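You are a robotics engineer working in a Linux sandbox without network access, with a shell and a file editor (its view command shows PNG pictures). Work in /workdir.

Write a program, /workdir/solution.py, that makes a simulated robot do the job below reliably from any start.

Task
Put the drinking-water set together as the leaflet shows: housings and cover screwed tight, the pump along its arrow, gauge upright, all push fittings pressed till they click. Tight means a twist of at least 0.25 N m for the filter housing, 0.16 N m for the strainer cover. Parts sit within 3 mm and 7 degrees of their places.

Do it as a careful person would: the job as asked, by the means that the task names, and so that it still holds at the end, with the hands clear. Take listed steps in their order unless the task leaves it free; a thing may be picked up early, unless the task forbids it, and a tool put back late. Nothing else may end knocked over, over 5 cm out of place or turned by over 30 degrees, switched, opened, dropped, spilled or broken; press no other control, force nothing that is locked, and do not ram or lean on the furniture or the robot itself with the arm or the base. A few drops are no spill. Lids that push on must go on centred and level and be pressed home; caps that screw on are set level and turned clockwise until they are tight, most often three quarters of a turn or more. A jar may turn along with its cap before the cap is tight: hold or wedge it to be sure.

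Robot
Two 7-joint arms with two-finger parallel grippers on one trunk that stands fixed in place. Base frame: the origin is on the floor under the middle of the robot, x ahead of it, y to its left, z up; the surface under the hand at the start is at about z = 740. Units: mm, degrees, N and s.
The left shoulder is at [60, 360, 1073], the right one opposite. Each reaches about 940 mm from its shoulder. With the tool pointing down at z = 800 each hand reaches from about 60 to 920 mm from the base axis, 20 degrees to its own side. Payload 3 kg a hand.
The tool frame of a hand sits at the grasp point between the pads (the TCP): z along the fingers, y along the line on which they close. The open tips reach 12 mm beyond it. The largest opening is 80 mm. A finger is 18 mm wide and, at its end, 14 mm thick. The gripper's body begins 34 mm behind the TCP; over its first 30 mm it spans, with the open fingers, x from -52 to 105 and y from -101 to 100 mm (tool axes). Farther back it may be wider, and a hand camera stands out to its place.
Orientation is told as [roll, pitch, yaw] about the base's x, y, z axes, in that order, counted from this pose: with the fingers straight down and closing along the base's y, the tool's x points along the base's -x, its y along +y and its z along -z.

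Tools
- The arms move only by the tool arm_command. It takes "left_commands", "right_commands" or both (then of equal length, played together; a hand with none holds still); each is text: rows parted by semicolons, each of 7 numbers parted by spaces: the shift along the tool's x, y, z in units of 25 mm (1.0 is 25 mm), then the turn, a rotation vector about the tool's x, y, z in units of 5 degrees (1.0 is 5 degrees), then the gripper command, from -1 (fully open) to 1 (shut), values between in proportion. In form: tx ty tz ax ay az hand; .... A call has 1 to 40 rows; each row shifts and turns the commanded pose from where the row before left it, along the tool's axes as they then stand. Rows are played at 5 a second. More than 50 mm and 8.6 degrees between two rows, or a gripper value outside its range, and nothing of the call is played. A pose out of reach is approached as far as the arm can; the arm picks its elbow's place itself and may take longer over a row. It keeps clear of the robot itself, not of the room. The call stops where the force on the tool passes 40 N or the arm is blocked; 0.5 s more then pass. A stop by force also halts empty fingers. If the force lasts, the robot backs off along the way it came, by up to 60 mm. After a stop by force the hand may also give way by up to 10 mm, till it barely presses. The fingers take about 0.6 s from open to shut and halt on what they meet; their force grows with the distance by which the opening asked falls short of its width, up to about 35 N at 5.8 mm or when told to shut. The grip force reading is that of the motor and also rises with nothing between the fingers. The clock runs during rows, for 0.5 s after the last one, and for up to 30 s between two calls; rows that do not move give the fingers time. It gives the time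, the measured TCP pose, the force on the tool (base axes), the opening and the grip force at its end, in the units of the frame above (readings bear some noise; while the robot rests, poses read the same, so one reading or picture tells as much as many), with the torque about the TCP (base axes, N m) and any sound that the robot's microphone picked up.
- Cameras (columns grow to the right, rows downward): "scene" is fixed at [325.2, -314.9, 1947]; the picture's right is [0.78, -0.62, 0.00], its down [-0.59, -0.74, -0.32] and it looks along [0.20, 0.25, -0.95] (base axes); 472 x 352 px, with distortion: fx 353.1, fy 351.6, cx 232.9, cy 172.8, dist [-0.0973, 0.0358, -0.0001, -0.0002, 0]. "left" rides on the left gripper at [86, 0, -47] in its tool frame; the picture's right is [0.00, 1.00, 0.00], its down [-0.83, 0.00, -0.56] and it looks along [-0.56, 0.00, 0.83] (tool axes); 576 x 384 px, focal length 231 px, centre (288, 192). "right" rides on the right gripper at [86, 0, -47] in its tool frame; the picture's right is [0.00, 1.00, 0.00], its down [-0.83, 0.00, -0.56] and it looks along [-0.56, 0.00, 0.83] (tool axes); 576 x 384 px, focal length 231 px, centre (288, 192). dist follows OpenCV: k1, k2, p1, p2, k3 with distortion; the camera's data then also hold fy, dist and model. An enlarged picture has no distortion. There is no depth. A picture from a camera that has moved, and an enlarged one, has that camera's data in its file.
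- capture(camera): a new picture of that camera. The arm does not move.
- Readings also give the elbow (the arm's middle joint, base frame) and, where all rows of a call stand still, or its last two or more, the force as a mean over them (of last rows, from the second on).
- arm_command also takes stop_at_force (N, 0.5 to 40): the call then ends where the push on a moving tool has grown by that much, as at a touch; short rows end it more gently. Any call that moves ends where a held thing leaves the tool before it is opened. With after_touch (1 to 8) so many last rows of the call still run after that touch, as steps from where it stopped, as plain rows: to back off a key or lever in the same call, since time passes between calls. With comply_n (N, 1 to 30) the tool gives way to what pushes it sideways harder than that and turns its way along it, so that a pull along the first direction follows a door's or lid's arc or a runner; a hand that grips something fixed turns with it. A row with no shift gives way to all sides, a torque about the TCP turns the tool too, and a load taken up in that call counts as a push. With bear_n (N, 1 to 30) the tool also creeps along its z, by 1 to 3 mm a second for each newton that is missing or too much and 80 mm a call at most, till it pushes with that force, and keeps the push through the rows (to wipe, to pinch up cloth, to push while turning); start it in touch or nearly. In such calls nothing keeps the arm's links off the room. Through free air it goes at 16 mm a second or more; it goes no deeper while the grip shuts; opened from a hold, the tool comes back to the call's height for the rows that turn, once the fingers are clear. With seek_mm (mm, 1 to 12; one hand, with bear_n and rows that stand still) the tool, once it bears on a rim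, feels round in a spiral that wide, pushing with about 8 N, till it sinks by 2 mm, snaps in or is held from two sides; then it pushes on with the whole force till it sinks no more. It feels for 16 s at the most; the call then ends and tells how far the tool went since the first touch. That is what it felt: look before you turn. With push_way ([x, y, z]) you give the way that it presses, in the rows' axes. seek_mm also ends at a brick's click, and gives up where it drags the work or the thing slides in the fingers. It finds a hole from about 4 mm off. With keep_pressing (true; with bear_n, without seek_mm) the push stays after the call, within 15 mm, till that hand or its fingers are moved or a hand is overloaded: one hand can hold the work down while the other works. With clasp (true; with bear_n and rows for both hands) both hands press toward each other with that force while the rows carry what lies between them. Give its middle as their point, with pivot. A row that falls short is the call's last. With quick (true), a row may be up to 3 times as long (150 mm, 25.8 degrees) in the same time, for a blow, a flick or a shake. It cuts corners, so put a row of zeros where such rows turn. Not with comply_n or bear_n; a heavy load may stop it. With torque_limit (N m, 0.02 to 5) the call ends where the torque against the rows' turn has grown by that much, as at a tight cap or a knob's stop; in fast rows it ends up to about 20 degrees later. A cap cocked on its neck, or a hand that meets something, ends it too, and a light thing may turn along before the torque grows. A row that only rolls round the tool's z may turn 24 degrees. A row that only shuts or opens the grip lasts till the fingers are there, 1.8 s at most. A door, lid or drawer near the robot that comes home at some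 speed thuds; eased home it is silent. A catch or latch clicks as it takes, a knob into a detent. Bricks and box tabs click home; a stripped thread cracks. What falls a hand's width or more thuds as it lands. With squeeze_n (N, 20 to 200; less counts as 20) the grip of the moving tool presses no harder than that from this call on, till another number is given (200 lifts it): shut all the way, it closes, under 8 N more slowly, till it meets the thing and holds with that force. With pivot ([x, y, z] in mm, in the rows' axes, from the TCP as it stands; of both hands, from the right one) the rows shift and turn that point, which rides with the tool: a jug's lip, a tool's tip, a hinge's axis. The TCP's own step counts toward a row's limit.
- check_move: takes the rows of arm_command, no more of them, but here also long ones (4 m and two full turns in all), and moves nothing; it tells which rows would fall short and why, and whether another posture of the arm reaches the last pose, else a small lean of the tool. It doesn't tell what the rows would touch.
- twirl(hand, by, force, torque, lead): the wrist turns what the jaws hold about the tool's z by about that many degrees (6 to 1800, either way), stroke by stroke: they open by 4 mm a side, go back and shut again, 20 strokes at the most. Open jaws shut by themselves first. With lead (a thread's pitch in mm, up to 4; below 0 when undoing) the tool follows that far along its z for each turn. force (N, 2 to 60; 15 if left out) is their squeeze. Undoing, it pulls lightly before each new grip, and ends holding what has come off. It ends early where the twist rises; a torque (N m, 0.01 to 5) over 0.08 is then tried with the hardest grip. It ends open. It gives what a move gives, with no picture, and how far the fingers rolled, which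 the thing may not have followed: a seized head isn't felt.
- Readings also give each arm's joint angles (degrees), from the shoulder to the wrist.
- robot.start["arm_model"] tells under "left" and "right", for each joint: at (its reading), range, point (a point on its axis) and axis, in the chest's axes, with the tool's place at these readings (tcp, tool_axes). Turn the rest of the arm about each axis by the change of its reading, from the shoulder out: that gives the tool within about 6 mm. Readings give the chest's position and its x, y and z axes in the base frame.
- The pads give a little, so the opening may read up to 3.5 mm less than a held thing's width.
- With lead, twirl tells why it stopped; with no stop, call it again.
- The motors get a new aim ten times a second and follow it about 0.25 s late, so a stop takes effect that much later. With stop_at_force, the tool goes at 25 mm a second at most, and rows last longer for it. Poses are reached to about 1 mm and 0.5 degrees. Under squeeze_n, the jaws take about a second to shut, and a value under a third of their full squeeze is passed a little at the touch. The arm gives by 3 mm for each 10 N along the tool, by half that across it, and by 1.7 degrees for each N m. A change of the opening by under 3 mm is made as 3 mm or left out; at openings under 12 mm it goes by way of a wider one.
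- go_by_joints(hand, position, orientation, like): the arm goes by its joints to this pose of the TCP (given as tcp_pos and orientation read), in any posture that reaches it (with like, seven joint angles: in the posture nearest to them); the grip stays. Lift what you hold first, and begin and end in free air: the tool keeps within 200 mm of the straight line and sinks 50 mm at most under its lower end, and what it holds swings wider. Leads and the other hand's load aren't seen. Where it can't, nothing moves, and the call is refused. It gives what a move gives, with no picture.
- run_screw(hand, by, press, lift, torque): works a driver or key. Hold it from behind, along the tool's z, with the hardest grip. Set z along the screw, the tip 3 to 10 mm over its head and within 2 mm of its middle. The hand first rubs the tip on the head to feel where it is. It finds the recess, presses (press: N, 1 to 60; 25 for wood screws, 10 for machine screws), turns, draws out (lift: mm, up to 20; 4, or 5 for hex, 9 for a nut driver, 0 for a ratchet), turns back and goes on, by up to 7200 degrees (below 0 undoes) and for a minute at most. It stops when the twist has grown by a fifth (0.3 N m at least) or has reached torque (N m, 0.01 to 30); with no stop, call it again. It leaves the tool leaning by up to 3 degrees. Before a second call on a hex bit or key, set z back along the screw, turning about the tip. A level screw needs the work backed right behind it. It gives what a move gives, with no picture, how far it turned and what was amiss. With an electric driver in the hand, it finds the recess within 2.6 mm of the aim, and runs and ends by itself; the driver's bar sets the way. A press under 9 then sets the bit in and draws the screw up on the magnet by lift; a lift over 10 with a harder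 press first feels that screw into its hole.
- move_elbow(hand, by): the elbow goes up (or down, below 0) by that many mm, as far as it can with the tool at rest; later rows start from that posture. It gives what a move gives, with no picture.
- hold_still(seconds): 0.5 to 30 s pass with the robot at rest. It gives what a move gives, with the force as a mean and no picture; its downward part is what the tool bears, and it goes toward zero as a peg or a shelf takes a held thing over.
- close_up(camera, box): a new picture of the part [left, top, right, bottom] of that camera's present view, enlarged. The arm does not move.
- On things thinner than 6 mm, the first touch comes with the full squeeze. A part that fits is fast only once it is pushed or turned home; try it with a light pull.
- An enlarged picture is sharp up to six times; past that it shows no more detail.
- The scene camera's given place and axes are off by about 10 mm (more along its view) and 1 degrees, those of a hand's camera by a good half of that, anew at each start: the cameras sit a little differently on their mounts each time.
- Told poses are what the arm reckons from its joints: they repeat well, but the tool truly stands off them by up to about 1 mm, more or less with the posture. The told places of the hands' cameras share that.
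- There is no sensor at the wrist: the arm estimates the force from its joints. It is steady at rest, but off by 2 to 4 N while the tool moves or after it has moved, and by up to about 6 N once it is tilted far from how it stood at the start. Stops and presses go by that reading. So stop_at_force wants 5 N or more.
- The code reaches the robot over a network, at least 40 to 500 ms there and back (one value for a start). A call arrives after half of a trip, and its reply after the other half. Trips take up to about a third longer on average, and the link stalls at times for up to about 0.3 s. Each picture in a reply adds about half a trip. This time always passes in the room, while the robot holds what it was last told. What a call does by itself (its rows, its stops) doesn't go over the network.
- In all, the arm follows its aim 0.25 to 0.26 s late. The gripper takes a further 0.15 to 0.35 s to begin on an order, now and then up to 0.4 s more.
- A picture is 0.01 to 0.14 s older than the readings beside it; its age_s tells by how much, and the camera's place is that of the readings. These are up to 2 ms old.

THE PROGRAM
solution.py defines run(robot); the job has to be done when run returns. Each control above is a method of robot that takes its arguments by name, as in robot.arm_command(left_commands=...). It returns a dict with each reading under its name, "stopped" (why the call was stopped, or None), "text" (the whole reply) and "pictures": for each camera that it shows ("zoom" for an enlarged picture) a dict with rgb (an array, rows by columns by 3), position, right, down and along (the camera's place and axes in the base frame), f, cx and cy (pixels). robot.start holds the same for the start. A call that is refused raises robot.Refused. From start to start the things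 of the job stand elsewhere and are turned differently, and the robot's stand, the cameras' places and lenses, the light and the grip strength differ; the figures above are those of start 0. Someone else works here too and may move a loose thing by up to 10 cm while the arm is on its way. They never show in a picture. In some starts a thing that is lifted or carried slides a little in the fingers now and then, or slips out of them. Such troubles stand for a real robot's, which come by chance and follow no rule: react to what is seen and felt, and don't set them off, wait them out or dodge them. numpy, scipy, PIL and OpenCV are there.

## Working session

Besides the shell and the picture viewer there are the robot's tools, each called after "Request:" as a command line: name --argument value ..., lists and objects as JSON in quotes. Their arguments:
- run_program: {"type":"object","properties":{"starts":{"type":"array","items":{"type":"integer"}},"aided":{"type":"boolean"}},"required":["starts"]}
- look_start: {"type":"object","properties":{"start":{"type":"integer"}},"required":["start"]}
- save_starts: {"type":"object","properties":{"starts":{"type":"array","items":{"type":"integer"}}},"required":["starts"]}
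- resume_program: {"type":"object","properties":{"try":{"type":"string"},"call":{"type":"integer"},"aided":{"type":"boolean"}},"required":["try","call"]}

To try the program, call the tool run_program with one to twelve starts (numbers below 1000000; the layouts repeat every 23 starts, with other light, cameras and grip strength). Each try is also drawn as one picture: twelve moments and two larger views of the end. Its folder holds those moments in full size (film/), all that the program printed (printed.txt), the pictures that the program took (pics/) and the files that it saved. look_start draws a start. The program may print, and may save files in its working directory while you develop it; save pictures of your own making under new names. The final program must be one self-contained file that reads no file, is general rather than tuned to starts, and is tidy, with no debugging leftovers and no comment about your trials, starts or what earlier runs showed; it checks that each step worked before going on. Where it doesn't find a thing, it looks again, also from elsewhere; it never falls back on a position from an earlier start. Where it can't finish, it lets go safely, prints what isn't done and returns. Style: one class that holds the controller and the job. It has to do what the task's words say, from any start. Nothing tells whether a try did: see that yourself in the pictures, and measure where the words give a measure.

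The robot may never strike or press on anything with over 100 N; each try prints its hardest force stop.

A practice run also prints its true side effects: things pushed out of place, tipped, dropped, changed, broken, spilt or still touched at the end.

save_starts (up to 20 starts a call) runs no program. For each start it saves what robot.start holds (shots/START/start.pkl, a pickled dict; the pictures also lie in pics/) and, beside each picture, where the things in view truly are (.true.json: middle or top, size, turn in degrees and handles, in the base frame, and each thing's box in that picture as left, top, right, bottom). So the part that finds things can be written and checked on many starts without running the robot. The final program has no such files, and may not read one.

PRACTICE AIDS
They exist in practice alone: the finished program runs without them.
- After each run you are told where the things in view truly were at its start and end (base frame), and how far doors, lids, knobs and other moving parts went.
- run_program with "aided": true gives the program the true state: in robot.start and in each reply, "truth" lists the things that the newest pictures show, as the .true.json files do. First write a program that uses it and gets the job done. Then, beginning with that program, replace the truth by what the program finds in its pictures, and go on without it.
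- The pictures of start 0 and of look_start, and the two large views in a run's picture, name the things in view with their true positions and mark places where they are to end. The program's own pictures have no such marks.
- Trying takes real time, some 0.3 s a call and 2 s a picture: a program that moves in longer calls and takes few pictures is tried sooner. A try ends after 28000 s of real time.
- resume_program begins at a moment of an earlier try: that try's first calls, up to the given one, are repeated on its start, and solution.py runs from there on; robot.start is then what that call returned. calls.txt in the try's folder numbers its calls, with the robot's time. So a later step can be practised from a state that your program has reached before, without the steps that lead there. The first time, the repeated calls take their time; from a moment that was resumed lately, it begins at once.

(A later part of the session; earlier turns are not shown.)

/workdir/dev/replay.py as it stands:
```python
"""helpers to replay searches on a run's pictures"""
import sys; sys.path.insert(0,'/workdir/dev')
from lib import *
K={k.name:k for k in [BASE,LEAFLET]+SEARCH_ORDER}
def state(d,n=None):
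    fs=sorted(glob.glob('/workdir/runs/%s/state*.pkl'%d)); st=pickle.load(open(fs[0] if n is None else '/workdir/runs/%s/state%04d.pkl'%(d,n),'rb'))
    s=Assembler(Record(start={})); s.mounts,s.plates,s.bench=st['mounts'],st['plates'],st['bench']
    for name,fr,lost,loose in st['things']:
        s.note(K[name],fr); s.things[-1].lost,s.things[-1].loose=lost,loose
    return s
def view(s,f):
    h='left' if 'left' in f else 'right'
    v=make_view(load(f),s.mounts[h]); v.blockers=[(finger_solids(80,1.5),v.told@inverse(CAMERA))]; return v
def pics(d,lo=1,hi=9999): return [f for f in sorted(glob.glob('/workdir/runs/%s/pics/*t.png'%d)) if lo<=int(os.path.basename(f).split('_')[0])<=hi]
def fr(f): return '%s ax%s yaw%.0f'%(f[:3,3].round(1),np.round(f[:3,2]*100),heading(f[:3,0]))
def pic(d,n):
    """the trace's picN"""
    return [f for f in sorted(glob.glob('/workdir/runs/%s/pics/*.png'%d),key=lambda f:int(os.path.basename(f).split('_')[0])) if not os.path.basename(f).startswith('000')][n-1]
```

```bash
cd /workdir; sed -n 1,380p src/70_job.py
```

```text
# ---------------------------------------------------------------- the controller and the job

SEARCH_ORDER = [BOARD, RING, RING, RING, RACK, PUMP, *CARTRIDGES[1:], LINK, LINK, *TAILS, GAUGE, CARTRIDGES[0], MESH,
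                HOUSING, HOUSING, HOUSING, COVER]
SLIDES = np.array([(x, 0, z, 0, lean, 0) for x, z, lean in ((0, 0, 0), (0, 0, 12), (0, 0, -12), (8, 0, 0), (-8, 0, 0), (0, 8, 0), (-5, 15, 0), (-14, 7, 0))])
PARKS = {hand: pose((380, -520 * side, 1080), DOWN) for hand, side in SIDES.items()}


class Assembler:
    """Works with one hand at a time while the other one is parked."""

    def __init__(self, robot):
        self.robot, self.now = robot, robot.start
        self.hand, self.held, self.clicks = None, None, 0
        self.openings = dict.fromkeys(SIDES, 80.0)
        self.mounts, self.plates = dict.fromkeys(SIDES, np.eye(4)), {}
        self.things, self.floor, self.bench = [], TABLE + 115, None

    # ------------------------------------------------------------ moving

    def call(self, control, **arguments):
        self.now = getattr(self.robot, control)(**arguments)
        self.clicks += "snap" in str(self.now.get("heard"))
        return self.now["stopped"]

    def read(self, name):
        return np.array(self.now[f"{self.hand}_{name}"])

    def tool(self):
        return pose(self.read("tcp_pos"), Rotation.from_euler("xyz", self.read("orientation"), degrees=True).as_matrix() @ DOWN)

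    def play(self, rows, **options):
        """Plays rows of shifts and turns with the grip as it is; tells why they were stopped, if they were."""
        rows = [[*row, 1 - self.openings[self.hand] / 40] for row in rows]
        for first in range(0, len(rows), 40):
            if self.call("arm_command", **{self.hand + "_commands": rows_text(rows[first:first + 40])}, **options):
                break
        return self.now["stopped"]

    def line(self, tool, stride=30.0, **options):
        return self.play(rows_through([self.tool(), tool], stride), **options)

    def settle(self, tool):
        for _ in range(3):
            if is_near(tool, self.tool(), 0.5, 0.35) or self.line(tool):
                break

    def jaws(self, opening, **options):
        if opening != self.openings[self.hand]:
            self.openings[self.hand] = opening
            self.play(np.zeros((2, 6)), **options)

    def use(self, hand):
        if self.hand not in (None, hand):
            self.go(PARKS[self.hand])
        self.hand = hand

    def others(self, thing=None):
        return [other for other in self.things if other is not thing and not other.lost]

    def travel(self, tool, stride, **options):
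        if self.line(tool, stride, **options):
            raise RuntimeError(f"the arm was stopped: {self.now['stopped']}")

    def ease_out(self, height):
        """Lifts the hand slowly out of a place in which it may be caught; a stop that comes of a push dying away doesn't count."""
        tool = shifted(self.tool(), height * Z)
        if self.line(tool, 4, stop_at_force=20):
            if norm(self.read("force")) > 12:
                raise RuntimeError("the hand is caught")
            self.travel(tool, 4, stop_at_force=20)

    def go(self, tool, opening=None, detour=True):
        """Takes the tool up, over everything and down to a pose; up there the jaws go to the opening."""
        load = carry(inverse(self.held.grip), self.held.thing.sort.shape.hull) if self.held else np.zeros((0, 3))
        maps = height_maps(self.others(self.held and self.held.thing), max(self.floor, TABLE + 62))
        openings = [self.read("grip_width")] + [opening] * (opening is not None)
        path = plan_route(maps, self.hand, self.read("joint angles"), tool, openings, load)
        if path is None or not self.follow(path, opening):
            if not detour:
                raise RuntimeError("there is no way for the arm")
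            self.go(pose((480, -250 * SIDES[self.hand], 1080), DOWN), opening, False)
            return self.go(tool, opening, False)
        if not is_near(tool, self.tool(), 2, 1):
            self.travel(tool, 14)

    def follow(self, path, opening):
        """Goes up to the start of a way and along it, in pieces that are nearly straight; tells whether it got there."""
        tools, start = arm_at(self.hand, path).tool, 0
        rise = tools[0, 2, 3] - self.tool()[2, 3]
        if rise > 4:
            self.travel(shifted(self.tool(), rise * Z), 30)
        if opening is not None:
            self.jaws(opening)
        for end in straight_pieces(tools[:, :3, 3]):
            angles = Rotation.from_matrix(tools[end, :3, :3] @ DOWN).as_euler("xyz", degrees=True)
            try:
                if self.call("go_by_joints", hand=self.hand, position=tools[end, :3, 3].tolist(), orientation=angles.tolist(), like=path[end].tolist()):
                    raise RuntimeError(f"the arm was stopped: {self.now['stopped']}")
            except self.robot.Refused:
                self.play(rows_through([self.tool(), *tools[end:start:-3][::-1]], 30))
            if not is_near(tools[end], self.tool(), 12, 6):
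                return False
            start = end
        return True

    def go_to_best(self, tools, opening, others, extras=0.0, above=0.0):
        """Goes, with the hand that it suits best, over the easiest of the tool poses; gives its number."""
        costs = tool_costs(height_maps(others, self.floor), tools, opening, opening) + extras + self.change_costs()[:, None]
        if not np.isfinite(costs.min()):
            raise RuntimeError("there is no room for the hand")
        side, number = np.unravel_index(costs.argmin(), costs.shape)
        self.use(list(SIDES)[side])
        self.go(shifted(tools[number], above * Z), None if self.held else opening)
        return number

    def change_costs(self):
        return np.array([0.0 if hand == self.hand else 0.8 for hand in SIDES])

    def own_hand(self):
        """Costs that rule out the other hand."""
        return np.array([[0.0 if hand == self.hand else np.inf] for hand in SIDES])

    # ------------------------------------------------------------ looking

    def view_of(self, picture):
        view = make_view(picture, self.mounts[self.hand])
        view.blockers = [(finger_solids(self.read("grip_width"), 1.5), self.tool())]
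        return view

    def look(self):
        return self.view_of(self.robot.capture(camera=self.hand)["pictures"][self.hand])

    def zoom(self, point, reach, thing=None):
        """An enlarged view round a point, in which all other things count as hiding what lies behind them."""
        camera = self.tool() @ CAMERA @ self.mounts[self.hand]
        half = np.clip(FOCAL * reach / norm(point - camera[:3, 3]), 32, PICTURE[1] / 2) * PICTURE / PICTURE[1]
        centre = np.clip(pixels(Record(camera=camera, f=FOCAL, centre=PICTURE / 2), point), half, PICTURE - half)
        box = [int(value) for value in np.r_[centre - half, centre + half]]
        view = self.view_of(self.robot.close_up(camera=self.hand, box=box)["pictures"]["zoom"])
        view.blockers += [(other.sort.solids, other.frame) for other in self.others(thing) if norm(other.frame[:3, 3] - point) < 300]
        return view

    def measure(self, thing, spread, strictness=1.0):
        """Takes a close look at a resting thing and corrects its pose; tells whether it was there."""
        sort = thing.sort
        view = self.zoom(carry(thing.frame, sort.shape.middle), 1.25 * sort.shape.reach + 10, thing)
        fits = fit_twins([view], sort, thing.frame, spread)
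        lead = thing.lead + fits[0].score - fits[-1].score
        fit = fits[0] if lead >= 0 else fits[-1]
        if sort is GAUGE:
            fit = fit_part([view], sort, face_label(view, fit.frame), spread)
        seen = fit.score > sort.plain * strictness
        if seen:
            thing.frame, thing.lead = self.surfaced(sort, fit.frame), min(abs(lead), 0.1)
        return seen

    def sight_seat(self, view, step, held=None):
        """Corrects where this hand takes the plate to be, from a view of a step's place."""
        blockers = [blocker for blocker in view.blockers if blocker[0] is not BASE.solids] + ([(held.sort.solids, held.frame)] if held else [])
        plate = self.plates[self.hand]
        fit = fit_pose([altered(view, blockers=blockers)], PLATE, plate, (1.2, 1.2, 0.6, 0.05, 0.05, 0.1),
                       pivot=carry(plate, (*step.at, 20)), spans=(4, 2, 1.5), contrast=7.0, guesses=100)
        return fit.frame if fit.score > 0.3 else plate

    def overview(self, hand, middle):
        """Views of one side of the table, and of the plate from round about."""
        side, views = SIDES[hand], []
        self.use(hand)
        for point, bearing, slant, distance in (((500, middle[1] - 20 * side, TABLE), 10, 8, 390), ((500, middle[1] - 380 * side, TABLE), 0, 5, 420),
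                                                ((800, middle[1] - 380 * side, TABLE), 0, 32, 470), ((820, middle[1] - 80 * side, TABLE), 12, 30, 440),
                                                (middle, -20, 48, 260), (middle, 70, 40, 270), (middle, 130, 20, 290)):
            outward = wrap(heading(point - SHOULDERS[hand]) - bearing * side)
            tools = np.array([looking(point, bearing * side + share * outward, slant + share * (52 - slant), distance + 150 * share)
                              for share in np.linspace(0, 1, 7)])
            possible = np.isfinite(tool_costs(height_maps(self.others(), self.floor), tools, 80, 80)[list(SIDES).index(hand)])
            if possible.any():
                self.go(tools[possible.argmax()], 80.0)
                views.append(self.look())
        return views

    def look_round(self, point, count=2):
        """Views of a point from different sides."""
        ways = np.array([(bearing, slant, distance) for bearing in range(0, 360, 30) for slant in (10, 25, 40, 52) for distance in (260, 360, 500)], float)
        tools, views = np.array([looking(point, *way) for way in ways]), []
        target = Record(camera=pose(np.append(point[:2], TABLE + 12)), blockers=[(other.sort.solids, other.frame) for other in self.others()])
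        extras = ways[:, 1] / 30 + ways[:, 2] / 100 + 4 * blocked(target, (tools @ CAMERA)[:, :3, 3])
        for _ in range(count):
            number = self.go_to_best(tools, 80.0, self.others(), extras)
            extras = extras + 3 * ramp(np.abs(wrap(ways[:, 0] - ways[number, 0])), 90, 0)
            views.append(self.look())
        return views

    def prepare(self, views, thing=None, askew=False):
        """Sorts the pixels of views by colour, leaving out the known things but for those that a thing may lie on."""
        bearers = [RACK, BASE, BOARD] if askew else [RACK] if thing and thing.sort is RING else []
        for view in views:
            view.blockers[1:] = [(other.sort.solids, other.frame) for other in self.others(thing) if other.sort.name in (BASE.name, LEAFLET.name, BOARD.name)]
            paint(view, self.bench)
        for other in self.others(thing):
            if not any(other.sort is sort for sort in bearers):
                set_aside(views, other.sort.solids, other.frame)
        return views

    def survey(self):
        """Finds the plate, gauges both cameras on it and finds everything else."""
        for hand in SIDES:
            self.use(hand)
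        for point in ((560, -60, TABLE), (640, -200, TABLE), (640, 100, TABLE)):
            self.go(looking(point, 10, 10, 400))
            view = self.look()
            found = fit_pose([view], PLATE, find_plate(view), (10, 10, 6, 0.7, 0.7, 1.2), spans=(20, 10, 5, 3), guesses=1500)
            if found.score > 0.42:
                break
        else:
            raise RuntimeError("the base plate wasn't found")
        plate, views = pose(np.append(found.frame[:2, 3], PLATE_TOP), turn(heading(found.frame[:3, 0]) * Z)), []
        for hand in ("right", "left"):
            own = self.overview(hand, plate[:3, 3])
            gauged = calibrate(own, plate)
            if gauged is None:
                raise RuntimeError("the base plate can't be measured")
            self.mounts[hand], self.plates[hand] = gauged.mount, gauged.plate
            for view in own:
                view.camera = view.told @ gauged.mount
            views += own[:4]
        self.bench = plate[:2, 3] + np.array([(-410, -675), (420, 675)])
        self.note(BASE, self.plates["right"])
        self.note(LEAFLET, find_leaflet(self.prepare(views), plate).frame)
        self.prepare(views)
        for sort in SEARCH_ORDER:
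            hit = match(views, sort, sort.rests[:1 + sort.shape.clear], sort.level, self.bench)
            if hit and not hit.sure:
                views += self.prepare(self.look_round(hit.frame[:3, 3]))
            if not (hit and hit.sure):
                hit = match(views, sort, sort.rests, sort.level, self.bench)
            self.note(sort, hit.frame if hit and hit.sure else None)
            if hit and hit.sure:
                set_aside(views, sort.solids, hit.frame)
        self.floor = TABLE

    def note(self, sort, frame):
        self.things.append(Record(sort=sort, frame=frame, lost=frame is None, loose=bool(sort.holds), faint=False, askew=False, lead=0.0,
                                  failed=[], doubts=Counter()))

    def best_match(self, views, thing, askew):
        """What speaks most for a thing that rests on the table or, with askew, leans somewhere near its last place."""
        sort, rests, levels, area = thing.sort, thing.sort.rests, {thing.sort.level, TABLE}, self.bench
        if askew:
            leans = [tilt * axis for tilt in (-45, -30, -15, 15, 30, 45) for axis in (Y, X)[:1 + (sort.spins < ROUND)]]
            rests = rests + [turn(lean) @ rest for lean in leans for rest in rests]
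            levels, area = (TABLE, PLATE_TOP, PLATE_TOP + 15), thing.frame[:2, 3] + np.array([[-220], [220]])
        return max(filter(None, (match(views, sort, rests, level, area, askew) for level in levels)), key=merit, default=None)

    def seek(self, thing):
        """Looks for a thing that isn't where it was expected: near by, all over the table, then on and against other things."""
        print(f"looking for the {thing.sort.name}")
        thing.lost, self.floor, views, seen = True, TABLE + 115, [], []
        try:
            for attempt in (1, 2) if thing.frame is None else range(4):
                askew = attempt == 3
                if attempt in (1, 2):
                    hand = sorted(SIDES, key=lambda hand: thing.frame is None or norm(thing.frame[:3, 3] - SHOULDERS[hand]))[attempt - 1]
                    views += self.prepare(self.overview(hand, self.plates[hand][:3, 3]), thing)
                else:
                    seen = [np.append(thing.frame[:2, 3], TABLE)]
                    views = self.prepare(self.look_round(seen[0], 2 + askew), thing, askew)
                hit = self.best_match(views, thing, askew)
                if hit and all(norm(hit.frame[:3, 3] - point) > 100 for point in seen):
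                    seen.append(hit.frame[:3, 3])
                    views += self.prepare(self.look_round(seen[-1]), thing, askew)
                    hit = self.best_match(views, thing, askew)
                if hit and hit.sure:
                    return self.note_found(thing, hit, views)
        finally:
            self.floor = TABLE

    def note_found(self, thing, hit, views):
        """Notes a thing's new pose; where it is close to others, it is checked for leaning on them."""
        thing.frame = hit.frame
        if not hit.askew and headroom(height_maps(self.others(), floor=0)[2:3], body_points(thing)) < 0:
            leaning = self.best_match(self.prepare(views, thing, True), thing, True)
            if leaning and leaning.sure and merit(leaning) > merit(hit) + 0.2:
                hit = leaning
        thing.frame, thing.askew, thing.lost, thing.lead = self.surfaced(thing.sort, hit.frame), hit.askew, False, 0.0
        if thing.sort is GAUGE and thing.frame[2, 2] < 0.95:
            thing.sort = FALLEN_GAUGE

    def surfaced(self, sort, frame):
        """A measured pose, raised if it lies a little under the top of the table or the plate."""
        depth = -distance_to(BASE.solids[:1], carry(inverse(self.plates["right"]) @ frame, sort.shape.hull)).min()
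        return on_table(sort, shifted(frame, np.clip(depth, 0, 3) * Z))

    # ------------------------------------------------------------ deciding

    def goal_of(self, step, height=None, plate=None):
        return (self.plates["right"] if plate is None else plate) @ pose((*step.at, step.release if height is None else height))

    def is_over(self, thing, step, distance):
        """Whether a thing was last seen about upright at or over a step's place."""
        return thing.frame is not None and thing.frame[2, 2] > 0.85 and norm((thing.frame - self.goal_of(step))[:2, 3]) < distance

    def built_before(self, step):
        """The parts that will stand on the plate by the time of a step."""
        return [Record(sort=earlier.sort, frame=self.goal_of(earlier, earlier.seat)) for earlier in STEPS[:step.number]]

    def leg_for(self, thing, step, others, lay=False):
        sort = thing.sort
        start = pick_costs(others, thing)
        starting = start.costs + [thing.doubts[mode] for mode in range(len(start.costs))] + np.repeat(self.change_costs(), len(start.holds))
        leg = plan_leg(others + self.built_before(step) * lay, sort, start.holds, starting, self.goal_of(step), lay)
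        return leg and altered(leg, thing=thing, step=step, tool=start.tools[leg.mode], act=self.bring)

    def move_for(self, thing, step, others, lay=False):
        """A carry for a thing, or else a push after which it can be taken."""
        leg = self.leg_for(thing, step, others, lay)
        if leg or np.isfinite(pick_cost(others, thing)) or carry(thing.frame, thing.sort.shape.hull)[:, 2].min() > TABLE + 12:
            return leg
        push = plan_push(others, thing)
        return push and altered(push, thing=thing, last=False, act=self.shove)

    def move_aside(self, plan, thing, step, lay):
        """A carry for a loose neighbour that, alone or with others, keeps a move for a thing from being planned."""
        def is_free_without(gone):
            return plan(thing, step, [other for other in self.others(thing) if not any(other is one for one in gone)], lay)

        places = np.array([thing.frame[:3, 3], self.goal_of(step)[:3, 3]])
        near = sorted((other for other in self.others(thing) if other.loose), key=lambda other: norm(other.frame[:3, 3] - places).min())[:4]
        if not is_free_without(near):
            return None
        in_the_way = [other for other in near if is_free_without([other])] or near
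        return next(filter(None, (self.leg_for(other, last_step(other.sort), self.others(other), True) for other in in_the_way)), None)

    def next_move(self, things, step, lay=False):
        """The best next move for any of the like things, or one that takes a neighbour out of their way, or them out of a tight place."""
        legs = [self.leg_for(thing, step, self.others(thing), lay) for thing in things]
        if any(legs):
            return min(filter(None, legs), key=lambda leg: leg.cost)
        for thing in things:
            for plan in (self.leg_for, self.move_for):
                move = plan(thing, step, self.others(thing), lay) or self.move_aside(plan, thing, step, lay)
                if move:
                    return move
        for thing in things:
            pluck = plan_pluck(self.others(thing), thing)
            if pluck:
                return altered(pluck, thing=thing, mode=None, last=False, act=self.pluck)
        return None

    # ------------------------------------------------------------ handling

    def approach(self, move, opening):
        """Comes over a thing and checks on it; gives the tool's pose for the move, or None if it has to be planned anew."""
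        thing, expected = move.thing, move.thing.frame
        self.use(move.hand)
        self.go(shifted(backed_off(move.tool), 35 * Z), opening)
        if not self.measure(thing, (4, 4, 2, 3, 3, 5) if thing.askew else (4, 4, 0.7, 0.3, 0.3, 5), 0.6 if thing.faint else 1.4):
            self.seek(thing)
            thing.faint = norm(carry(thing.frame, thing.sort.shape.middle) - carry(expected, thing.sort.shape.middle)) < 8
            return None
        tool = thing.frame @ inverse(expected) @ move.tool
        possible = np.isfinite(tool_costs(height_maps(self.others(thing)), tool[None], opening, opening)[list(SIDES).index(self.hand), 0])
        return tool if is_near(expected, thing.frame, *((5, 7) if possible else (1.2, 1.5))) else None

    def shove(self, push):
        tool = self.approach(push, push.opening)
        if tool is not None:
            tool = pose(np.append(tool[:2, 3], push.tool[2, 3]), push.tool[:3, :3])
            self.line(shifted(tool, 60 * Z))
            self.line(tool, 5, stop_at_force=10)
            if self.tool()[2, 3] < tool[2, 3] + 3:
                way = push.end[:3, 3] - push.tool[:3, 3]
                self.line(shifted(self.tool(), way), 4, stop_at_force=14)
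                self.line(shifted(self.tool(), -4 * unit(way)))
                push.thing.frame = push.target
            self.line(shifted(self.tool(), 70 * Z))
            self.seek(push.thing)

    def pluck(self, move):
        if self.take(move):
```

```bash
cd /workdir; sed -n 381,760p src/70_job.py
```

```text
            self.set_down()
            self.seek(move.thing)

    def take(self, leg):
        """Picks a thing up; tells whether it is held."""
        thing, hold = leg.thing, leg.hold
        tool = self.approach(leg, hold.opening)
        if tool is None:
            return False
        thing.faint = False
        self.line(backed_off(tool))
        self.settle(backed_off(tool))
        for _ in range(2):
            if not self.line(tool, 5, stop_at_force=9):
                self.settle(tool)
                break
        if is_near(tool, self.tool(), 3, 3):
            grip = hold.frame @ pose((inverse(tool) @ self.tool())[:3, 3] * (1, 0, 1))
            if hold.shut and self.is_over(thing, last_step(MESH), 11):
                self.lift_off_strainer()
            self.jaws(hold.shut, squeeze_n=thing.sort.squeeze)
            if abs(self.read("grip_width") - hold.width + 1) < hold.leeway:
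                self.held, thing.askew = Record(thing=thing, grip=grip, width=self.read("grip_width")), False
                self.travel(backed_off(self.tool(), 15), 5)
                return True
            self.jaws(hold.opening)
        thing.failed.append(tool)
        self.line(backed_off(self.tool()))
        return False

    def lift_off_strainer(self):
        """Draws a ring that has fallen round the strainer's head up over its wide foot, in a grip too wide to pinch that."""
        tool, head = self.tool(), carry(self.plates[self.hand], (*STRAINER, 0))
        tool = shifted(tool, ((head - tool[:3, 3]) @ tool[:3, 1]) * tool[:3, 1] * (1, 1, 0))
        self.line(tool, 3, stop_at_force=9)
        self.jaws(43.0, squeeze_n=RING.squeeze)
        self.line(shifted(tool, 14 * Z), 4)

    def is_empty(self):
        return self.read("grip_width") < self.held.width - 6

    def check_hold(self, reach):
        """Corrects how the held thing sits in the fingers; gives the view, or None if the thing is gone."""
        thing, tool = self.held.thing, self.tool()
        sort, thing.frame = thing.sort, tool @ inverse(self.held.grip)
        if self.is_empty():
            return None
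        view = self.zoom(carry(thing.frame, sort.shape.middle) - reach / 2 * Z, 1.15 * sort.shape.reach + reach / 2 + 8, thing)
        squash = np.diag([1, self.held.width / (2 * sort.solids[0].half[0]) if sort is RING else 1, 1, 1])
        options = dict(axes=tool[:3, :3], pivot=tool[:3, 3])
        firm = fit_twins([view], sort, thing.frame @ squash, (1.2, 0.7, 1.2, 0.5, 1, 0.5), spans=(3, 2, 1.5), guesses=100, **options)
        skew, slides = (1, SLIDES[:1]) if sort is RING else (4, SLIDES)
        slid = best_of(fit_part([view], sort, tool @ nudge(slide) @ inverse(self.held.grip) @ squash, (5, 0.7, 5, skew, 7, skew),
                                (10, 5, 2.5, 1.5), guesses=1500, **options) for slide in slides)
        fit = (firm[0], slid, firm[-1])[np.argmax([firm[0].score, slid.score - 0.055, firm[-1].score - 0.04 - thing.lead])]
        if sort is RING and fit.score < 0.4:
            return None
        if fit.score > sort.plain:
            thing.frame = fit.frame @ inverse(squash)
            self.held.grip = inverse(thing.frame) @ tool
        return view

    def replan_held(self, leg, lay):
        sort = leg.thing.sort
        holds = [altered(leg.hold, frame=self.held.grip)] + sort.holds
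        starting = np.where(np.arange(2 * len(holds)) == len(holds) * list(SIDES).index(self.hand), 0, np.inf)
        new = plan_leg(self.others(leg.thing), sort, holds, starting, self.goal_of(leg.step), lay)
        if new is None:
            raise RuntimeError(f"the {sort.name} sits badly in the fingers")
        leg.hold, leg.last, leg.target = new.hold, new.last, new.target

    def bring(self, leg):
        """Carries a thing to its place or to a spot on the table; tells whether it is at its place."""
        thing, step, misses = leg.thing, leg.step, 0
        if not self.take(leg):
            return False
        for _ in range(8):
            hover = step.entry + 8 - step.release if leg.last else 20
            self.go(shifted(leg.target @ self.held.grip, hover * Z))
            view = self.check_hold(25)
            if view is None:
                raise RuntimeError(f"the {thing.sort.name} has slipped out")
            if not is_near(leg.hold.frame, self.held.grip, 5, 5):
                self.replan_held(leg, not leg.last)
                continue
            target = leg.target
            if leg.last:
                target = self.sight_seat(view, step, thing) @ inverse(self.plates["right"]) @ target
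            short = (self.slip_on if leg.last and thing.sort is RING else self.lower)(target @ self.held.grip, hover, misses)
            if self.is_empty():
                raise RuntimeError(f"the {thing.sort.name} has slipped out")
            if short < 3 or not leg.last:
                thing.frame = target
                self.let_go(leg.hold.release)
                return leg.last
            self.line(shifted(target @ self.held.grip, hover * Z), 8)
            misses += 1
            if misses == 2 and thing.sort.shape.clear and short > 30:
                print(f"the {thing.sort.name} seems to be upside down")
                self.held.grip, thing.lead = thing.sort.twin @ self.held.grip, 0.2
                self.replan_held(leg, True)
            elif misses == 3:
                thing.doubts[leg.mode] += 6
                self.replan_held(leg, True)
        raise RuntimeError(f"the {thing.sort.name} can't be put down")

    def lower(self, tool, hover, feel=False):
        """Sets the held thing straight down and gives how far it fell short; with feel, it feels round for the way in."""
        self.settle(shifted(tool, hover * Z))
        if hover > 40 and not self.line(shifted(tool, 14 * Z), 4, stop_at_force=8):
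            self.settle(shifted(tool, 14 * Z))
        for attempt in range(2):
            if attempt and feel:
                self.play(np.zeros((2, 6)), bear_n=8, seek_mm=4, push_way=(-self.tool()[2, :3]).tolist())
            self.line(shifted(self.tool(), (tool[2, 3] - 3 - self.tool()[2, 3]) * Z), 2, stop_at_force=7)
            if self.tool()[2, 3] < tool[2, 3] + 3:
                break
        return self.tool()[2, 3] - tool[2, 3]

    def slip_on(self, tool, hover, feel):
        """Lowers a ring to just over its head, lets it grow nearly round there and guides it on; gives how far it fell short."""
        short = self.lower(shifted(tool, 11 * Z), hover - 11, feel)
        if short < 3:
            self.jaws(RING_EASED)
            self.line(shifted(tool, -3 * Z), 2, stop_at_force=7)
        return short

    def let_go(self, opening):
        """Opens the jaws and leaves. Beside a cup they sink a little first, which strips it off a pad that it clings to."""
        thing, tool, self.held = self.held.thing, self.tool(), None
        self.jaws(opening)
        if thing.sort.shape.clear:
            room = headroom(height_maps(self.others())[:1], hand_points(tool[None], opening)).item()
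            self.line(shifted(tool, -np.clip(room - 2, 2, 8) * Z), 3, stop_at_force=9)
        self.line(backed_off(tool), 12)
        self.line(shifted(self.tool(), 25 * Z))

    def tuck(self, thing, step):
        """Strokes a ring that hangs on its head down, one fingertip on its high side; tells whether it lies on the plate."""
        seat, yaws = thing.frame, np.arange(0, 360, 15)
        tools, tried = self.goal_of(step, step.seat) @ pose(17.5 * Z, about(2, yaws) @ DOWN), np.zeros(len(yaws))
        for attempt in range(12):
            view = self.zoom(seat[:3, 3], 50, thing)
            flat, hanging = fit_part([view], RING, seat, (1.5, 1.5, 1.5, 1, 1, 0.1)), fit_hanging(view, seat)
            if flat.score > max(0.38, hanging.score) and is_near(seat, flat.frame, 3, 4):
                return True
            if hanging.score < 0.38 and attempt > 2:
                break
            high = unit(-hanging.frame[:3, 2] * (1, 1, 0))
            number = self.go_to_best(tools, 47.0, self.others(thing), tried + 6 * np.abs(tools[:, :3, 0] @ high), above=35)
            tried[number] += 2
            tool = pose(seat[:3, 3] + 17.5 * Z - high, tools[number, :3, :3])
            self.settle(shifted(tool, 22 * Z))
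            if self.line(shifted(tool, -2 * Z), 2, stop_at_force=9) and self.tool()[2, 3] > tool[2, 3] + 4:
                drag = [*(high @ tool[:3, :3] * 0.7 / 25), 0, 0, 0]
                self.play(np.outer([0, 0, 1, 1, 1, 1, 0, 0, 0, -1, -1, -1, -1], drag), bear_n=16)
            self.jaws(54.0)
            self.line(shifted(tool, 50 * Z), 10)
        return False

    def screw(self, thing, step):
        """Turns a housing or the cover down till it is tight, coming anew if the hand is thrown off; tells whether it is."""
        hold, yaws, turned = thing.sort.holds[0], np.arange(0, 360, 10), 0.0
        tools, opening = self.goal_of(step) @ pose(axes=about(2, yaws)) @ hold.frame, hold.width + 18.0
        lowest = shifted(tools, (step.seat - step.release) * Z)
        free = headroom(height_maps(self.others(thing), filled=thing)[:1], hand_points(lowest, opening))[0] > 0
        arcs = np.array([np.abs(wrap(yaws[~free] - yaw)).min(initial=110) - 10 for yaw in yaws])
        seventh = np.array([posture(hand, lowest).joints[:, 6] for hand in SIDES])
        arcs = np.minimum(arcs, np.minimum(seventh - LIMITS[0, 6], LIMITS[1, 6] - seventh) - 35)
        extras = np.where(arcs >= 20, -arcs / 15, np.inf)
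        for _ in range(5):
            number = self.go_to_best(lowest, opening, self.others(thing), extras, above=55)
            extras[:, number] += 1
            arc = arcs[list(SIDES).index(self.hand), number]
            plate = self.sight_seat(self.zoom(carry(self.plates[self.hand], (*step.at, 20)), 110, thing), step, thing)
            top = plate @ inverse(self.plates["right"]) @ tools[number] @ pose(axes=turn(-arc * Z))
            turned, tight = self.wind(thing, step, top, 2 * arc, turned)
            self.ease_out(55)
            if tight and turned > 0.8 * step.turns:
                return True
        return False

    def wind(self, thing, step, top, stroke, turned):
        """Comes down round a cup and turns it stroke by stroke, following its thread; gives its whole turn and whether it is tight."""
        def start():
            return shifted(top, -THREAD_PITCH * min(turned, step.turns) / 360 * Z)

        opening = self.openings[self.hand]
        self.line(shifted(start(), 40 * Z))
        self.line(start(), 5, stop_at_force=9)
        while turned < 2 * step.turns and is_near(start(), self.tool(), 4, 3):
            self.settle(start())
            stopped = self.call("twirl", hand=self.hand, by=float(stroke), force=15, torque=step.torque, lead=THREAD_PITCH)
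            rolled, self.openings[self.hand] = self.now.get("fingers rolled", 0), float(self.read("grip_width"))
            turned += rolled
            caught = norm((self.tool() - top)[:2, 3]) > 3.5 and not self.rock_loose(thing, top, opening - 6)
            if self.openings[self.hand] < opening - 5 and not caught:
                self.jaws(opening)
            if caught or "torque asked" in str(stopped) or rolled < 3:
                return turned, "torque asked" in str(stopped)
            self.play(np.tile([0, 0, 0, 0, 0, -rolled / 50], (10, 1)))
            self.line(start())
        return turned, False

    def rock_loose(self, thing, top, opening):
        """Rocks the hand, toward where it has more room, till a pad that clings to a cup comes off; tells whether it did."""
        self.jaws(opening)
        tilted = self.tool() @ pose(axes=about(1, np.array([-12, 12])))
        side = (-1, 1)[headroom(height_maps(self.others(thing))[:1], hand_points(tilted, opening)).argmax()]
        for angle in (9, 14, 20):
            if self.play(np.outer([side] * angle + [-side] * angle, [0, 0, 0, 0, 0.2, 0])):
                break
            if norm((self.tool() - top)[:2, 3]) < 2.5:
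                return True
        return False

    def press(self, thing, step):
        """Presses a fitting home with the shut fingertips; tells whether it clicked."""
        leans = [np.eye(3)] + [turn(tilt * axis) for tilt in (6, 12, 20) for axis in (X, -X, Y, -Y)]
        axes = np.array([turn(yaw * Z) @ DOWN @ lean for yaw in range(0, 360, 15) for lean in leans])
        tilts = angle_between(axes[:, :, 2], -Z)
        for point in thing.sort.presses * 2:
            if self.clicks:
                break
            top = carry(self.goal_of(step, step.seat), point)
            tools = pose(top - 12.3 * axes[:, :, 2], axes)
            clear = headroom(height_maps([thing])[:1], hand_points(shifted(tools, 9 * Z), 0))[0] > 0
            tool = tools[self.go_to_best(tools, 0.0, self.others(thing), np.where(clear, tilts / 6, np.inf), above=20)]
            plate = self.sight_seat(self.zoom(top - 25 * Z, 70, thing), step, thing)
            tool = plate @ inverse(self.plates["right"]) @ tool
            self.settle(shifted(tool, 15 * Z))
            sound = self.line(shifted(tool, -8 * Z), 2, stop_at_force=6)
            for force in (16, 24, 30):
                if sound and not self.clicks:
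                    stopped = self.play(np.zeros((8, 6)), bear_n=force, push_way=(-self.tool()[2, :3]).tolist())
                    sound = not stopped and self.read("grip_width") < 0.5
            if not sound:
                self.jaws(24.0)
            self.ease_out(25)
            if not sound:
                break
        return self.clicks > 0

    # ------------------------------------------------------------ the job

    def carry_out(self, move):
        """Makes a move and tells whether the thing is now at its place; one that fell over that place and isn't found is taken to be."""
        try:
            return move.act(move)
        except RuntimeError as mishap:
            print(mishap)
        self.play(np.zeros((3, 6)))
        if self.held and self.check_hold(25):
            move.thing.doubts[move.mode] += 4
            self.set_down()
            return False
        self.held = None
        self.seek(move.thing)
        if move.last and self.is_over(move.thing, move.step, 20 if move.thing.lost else 5):
            move.thing.frame = move.target
            return True
        return False

    def set_down(self):
        """Puts the held thing on the table as it is."""
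        thing, axes = self.held.thing, (self.tool() @ inverse(self.held.grip))[:3, :3]
        opening = min(80.0, float(self.held.width) + (38 if thing.sort is RING else 16))
        tools = lay_poses(height_maps(self.others(thing)), altered(thing.sort, rests=[axes], spins=1)) @ self.held.grip
        tools = shifted(tools, max(0, TABLE + 2 - hand_points(tools[:1], opening)[..., 2].min()) * Z)
        self.lower(tools[self.go_to_best(tools, opening, self.others(thing), self.own_hand(), above=45)], 45)
        thing.frame = self.tool() @ inverse(self.held.grip)
        self.let_go(opening)

    def clear_the_back(self):
        """Brings forward the parts that the growing set would shut in."""
        fixed = [thing for thing in self.others() if not thing.loose]
        for thing in sorted((thing for thing in self.others() if thing.loose), key=lambda thing: -thing.sort.shape.reach):
            step = last_step(thing.sort)
            for _ in range(7):
                if thing.lost or pick_cost(fixed + self.built_before(step), thing) < min(pick_cost(fixed, thing), 20) + 1.5:
                    break
                move = self.next_move([thing], step, lay=True)
                if move is None:
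                    break
                self.carry_out(move)

    def fasten(self, thing, step):
        """Makes a part fast that was let go at its place; tells whether it is, or gives None if it has to be taken again."""
        thing.sort = step.sort
        seat = thing.frame = shifted(thing.frame, (step.landing - step.release) * Z)
        if step.finish in (None, "press"):
            seen = self.measure(thing, (1.5, 1.5, 1.5, 1, 1, 2))
            if not is_near(seat, thing.frame, 4, 5) or (not seen and self.has_strayed(thing, step)):
                return None
        if step.finish is None:
            return not thing.lost
        if getattr(self, step.finish)(thing, step):
            return True
        return None if not thing.lost and self.has_strayed(thing, step) else False

    def has_strayed(self, thing, step):
        """Looks for a part and tells whether it is found away from its place."""
        self.seek(thing)
        return not (thing.lost or self.is_over(thing, step, 5))

    def fetch(self, step):
        """Makes the next move toward a step; gives the part if it is then at its place. A ring that has fallen round a head stays there."""
        things = [thing for thing in self.things if thing.sort.name == step.sort.name and thing.loose]
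        if step.sort is RING:
            for thing in things:
                if self.is_over(thing, step, 5):
                    thing.frame = self.goal_of(step)
                    return thing
            things = [thing for thing in things if not any(self.is_over(thing, other, 5) for other in STEPS if other.sort is RING)]
        for sought in [None] + things:
            if sought:
                self.seek(sought)
            move = self.next_move([thing for thing in things if not thing.lost], step)
            if move:
                return move.thing if self.carry_out(move) else None
        raise RuntimeError(f"there is no way to fetch the {step.sort.name}")

    def mount(self, step):
        """Does one step of the leaflet; tells whether it is sure to be done."""
        for _ in range(14):
            self.clicks = 0
            thing = self.fetch(step)
            done = thing and self.fasten(thing, step)
            if done is not None:
                thing.frame, thing.loose, thing.lost = self.goal_of(step, step.seat), False, False
                return done
        raise RuntimeError(f"the {step.sort.name} can't be brought to its place")

    def run(self):
        undone = list(STEPS)
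        try:
            self.survey()
            self.clear_the_back()
            for step in STEPS:
                if self.mount(step):
                    undone = [other for other in undone if other is not step]
                    print(f"{step.sort.name}: in place")
        except (RuntimeError, self.robot.Refused) as trouble:
            print(f"stopped: {trouble}")
        self.withdraw()
        print("not done: " + ", ".join(step.sort.name for step in undone) if undone else "the set is together")

    def withdraw(self):
        """Sets down what the hand still holds and takes the hand away."""
        try:
            self.ease_out(25)
            if self.held:
                self.set_down()
            self.go(PARKS[self.hand])
        except (RuntimeError, self.robot.Refused) as trouble:
            print(f"the hand stays where it is: {trouble}")


def run(robot):
    Assembler(robot).run()
```

```bash
cd /workdir; cat dev/ed.py; cat dev/hold.py; cat dev/mk.py | head -50
```

```text
def sub(f,a,b,n=1):
    import glob
    f=glob.glob('/workdir/src/%s*'%f)[0]; s=open(f).read(); assert a in s,(f,a); open(f,'w').write(s.replace(a,b,n))
"""hold.py part nparts [worst]: old and new wide in-hand fits on stored pictures"""
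import sys; sys.path.insert(0,'/workdir/dev')
from replay import *
H=pickle.load(open('/workdir/dev/hold.pkl','rb'))
def setup(e):
    v=make_view(load(e['file']),e['mount']); tool=v.told@inverse(CAMERA); v.blockers=[(finger_solids(e['w'],1.5),tool)]
    sort=K[e['name']]; sq=np.diag([1,e['w']/58 if sort is RING else 1,1,1])
    return v,tool,sort,e['frame']@sq,dict(axes=tool[:3,:3],pivot=tool[:3,3])
def off(tool,f0,f):
    d=inverse(tool)@f@inverse(f0)@tool; return np.r_[d[:3,3],turn_of(d[:3,:3])]
if __name__=='__main__':
    res=[]
    for k,e in list(enumerate(H))[int(sys.argv[1])::int(sys.argv[2])]:
        v,tool,sort,f,o=setup(e)
        firm=fit_twins([v],sort,f,(1.2,0.7,1.2,0.5,1,0.5),spans=(3,2,1.5),guesses=100,**o)[0]
        old=fit_part([v],sort,f,(6,0.7,6,1,8,1),(14,6,3,1.5),guesses=2000,**o)
        t0=time.time(); news=[]
        for sl in SLIDES[:1] if sort is RING else SLIDES:
            sk=1 if sort is RING else 4
            news.append(fit_part([v],sort,tool@nudge(sl)@inverse(tool)@f,(5,0.7,5,sk,7,sk),(10,5,2.5,1.5),guesses=1500,**o))
        res.append(dict(k=k,t=time.time()-t0,fits=[(x.score,off(tool,f,x.frame),x.count) for x in [firm,old]+news]))
    pickle.dump(res,open('/tmp/hold%s.pkl'%sys.argv[1],'wb'))
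"""mk.py [rundir call] [--until N] : builds a traced solution.py (optionally resuming from a saved state)"""
import sys,glob,pickle,re,os,py_compile
a=sys.argv[1:]; until=99
if '--until' in a: i=a.index('--until'); until=int(a[i+1]); del a[i:i+2]
res=''; exp=''
if '--exp' in a: i=a.index('--exp'); exp=open(a[i+1]).read(); del a[i:i+2]
if a:
    d=glob.glob('/workdir/runs/%s*'%a[0])[0]; st=pickle.load(open(glob.glob(d+'/**/state%04d.pkl'%int(a[1]),recursive=True)[0],'rb')); st['calls']=int(a[1])
    st['first']=sum(1 for n,f,l,loose in st['things'] if not loose)-4
    for h in ('mounts','plates'): st[h]={k:v.tolist() for k,v in st[h].items()}
    res=pickle.dumps(st,protocol=2) and None
    import numpy as np
    for h in ('mounts','plates'): st[h]={k:np.array(v) for k,v in st[h].items()}
    res=pickle.dumps(st).hex()
src=''.join(open(f).read() for f in sorted(glob.glob('/workdir/src/*.py')))
open('/workdir/solution.py','w').write(src+open('/workdir/dev/trace.py').read()+'RESUME=%r\nUNTIL=%d\n'%(res,until)+exp)
py_compile.compile('/workdir/solution.py',doraise=True)
```

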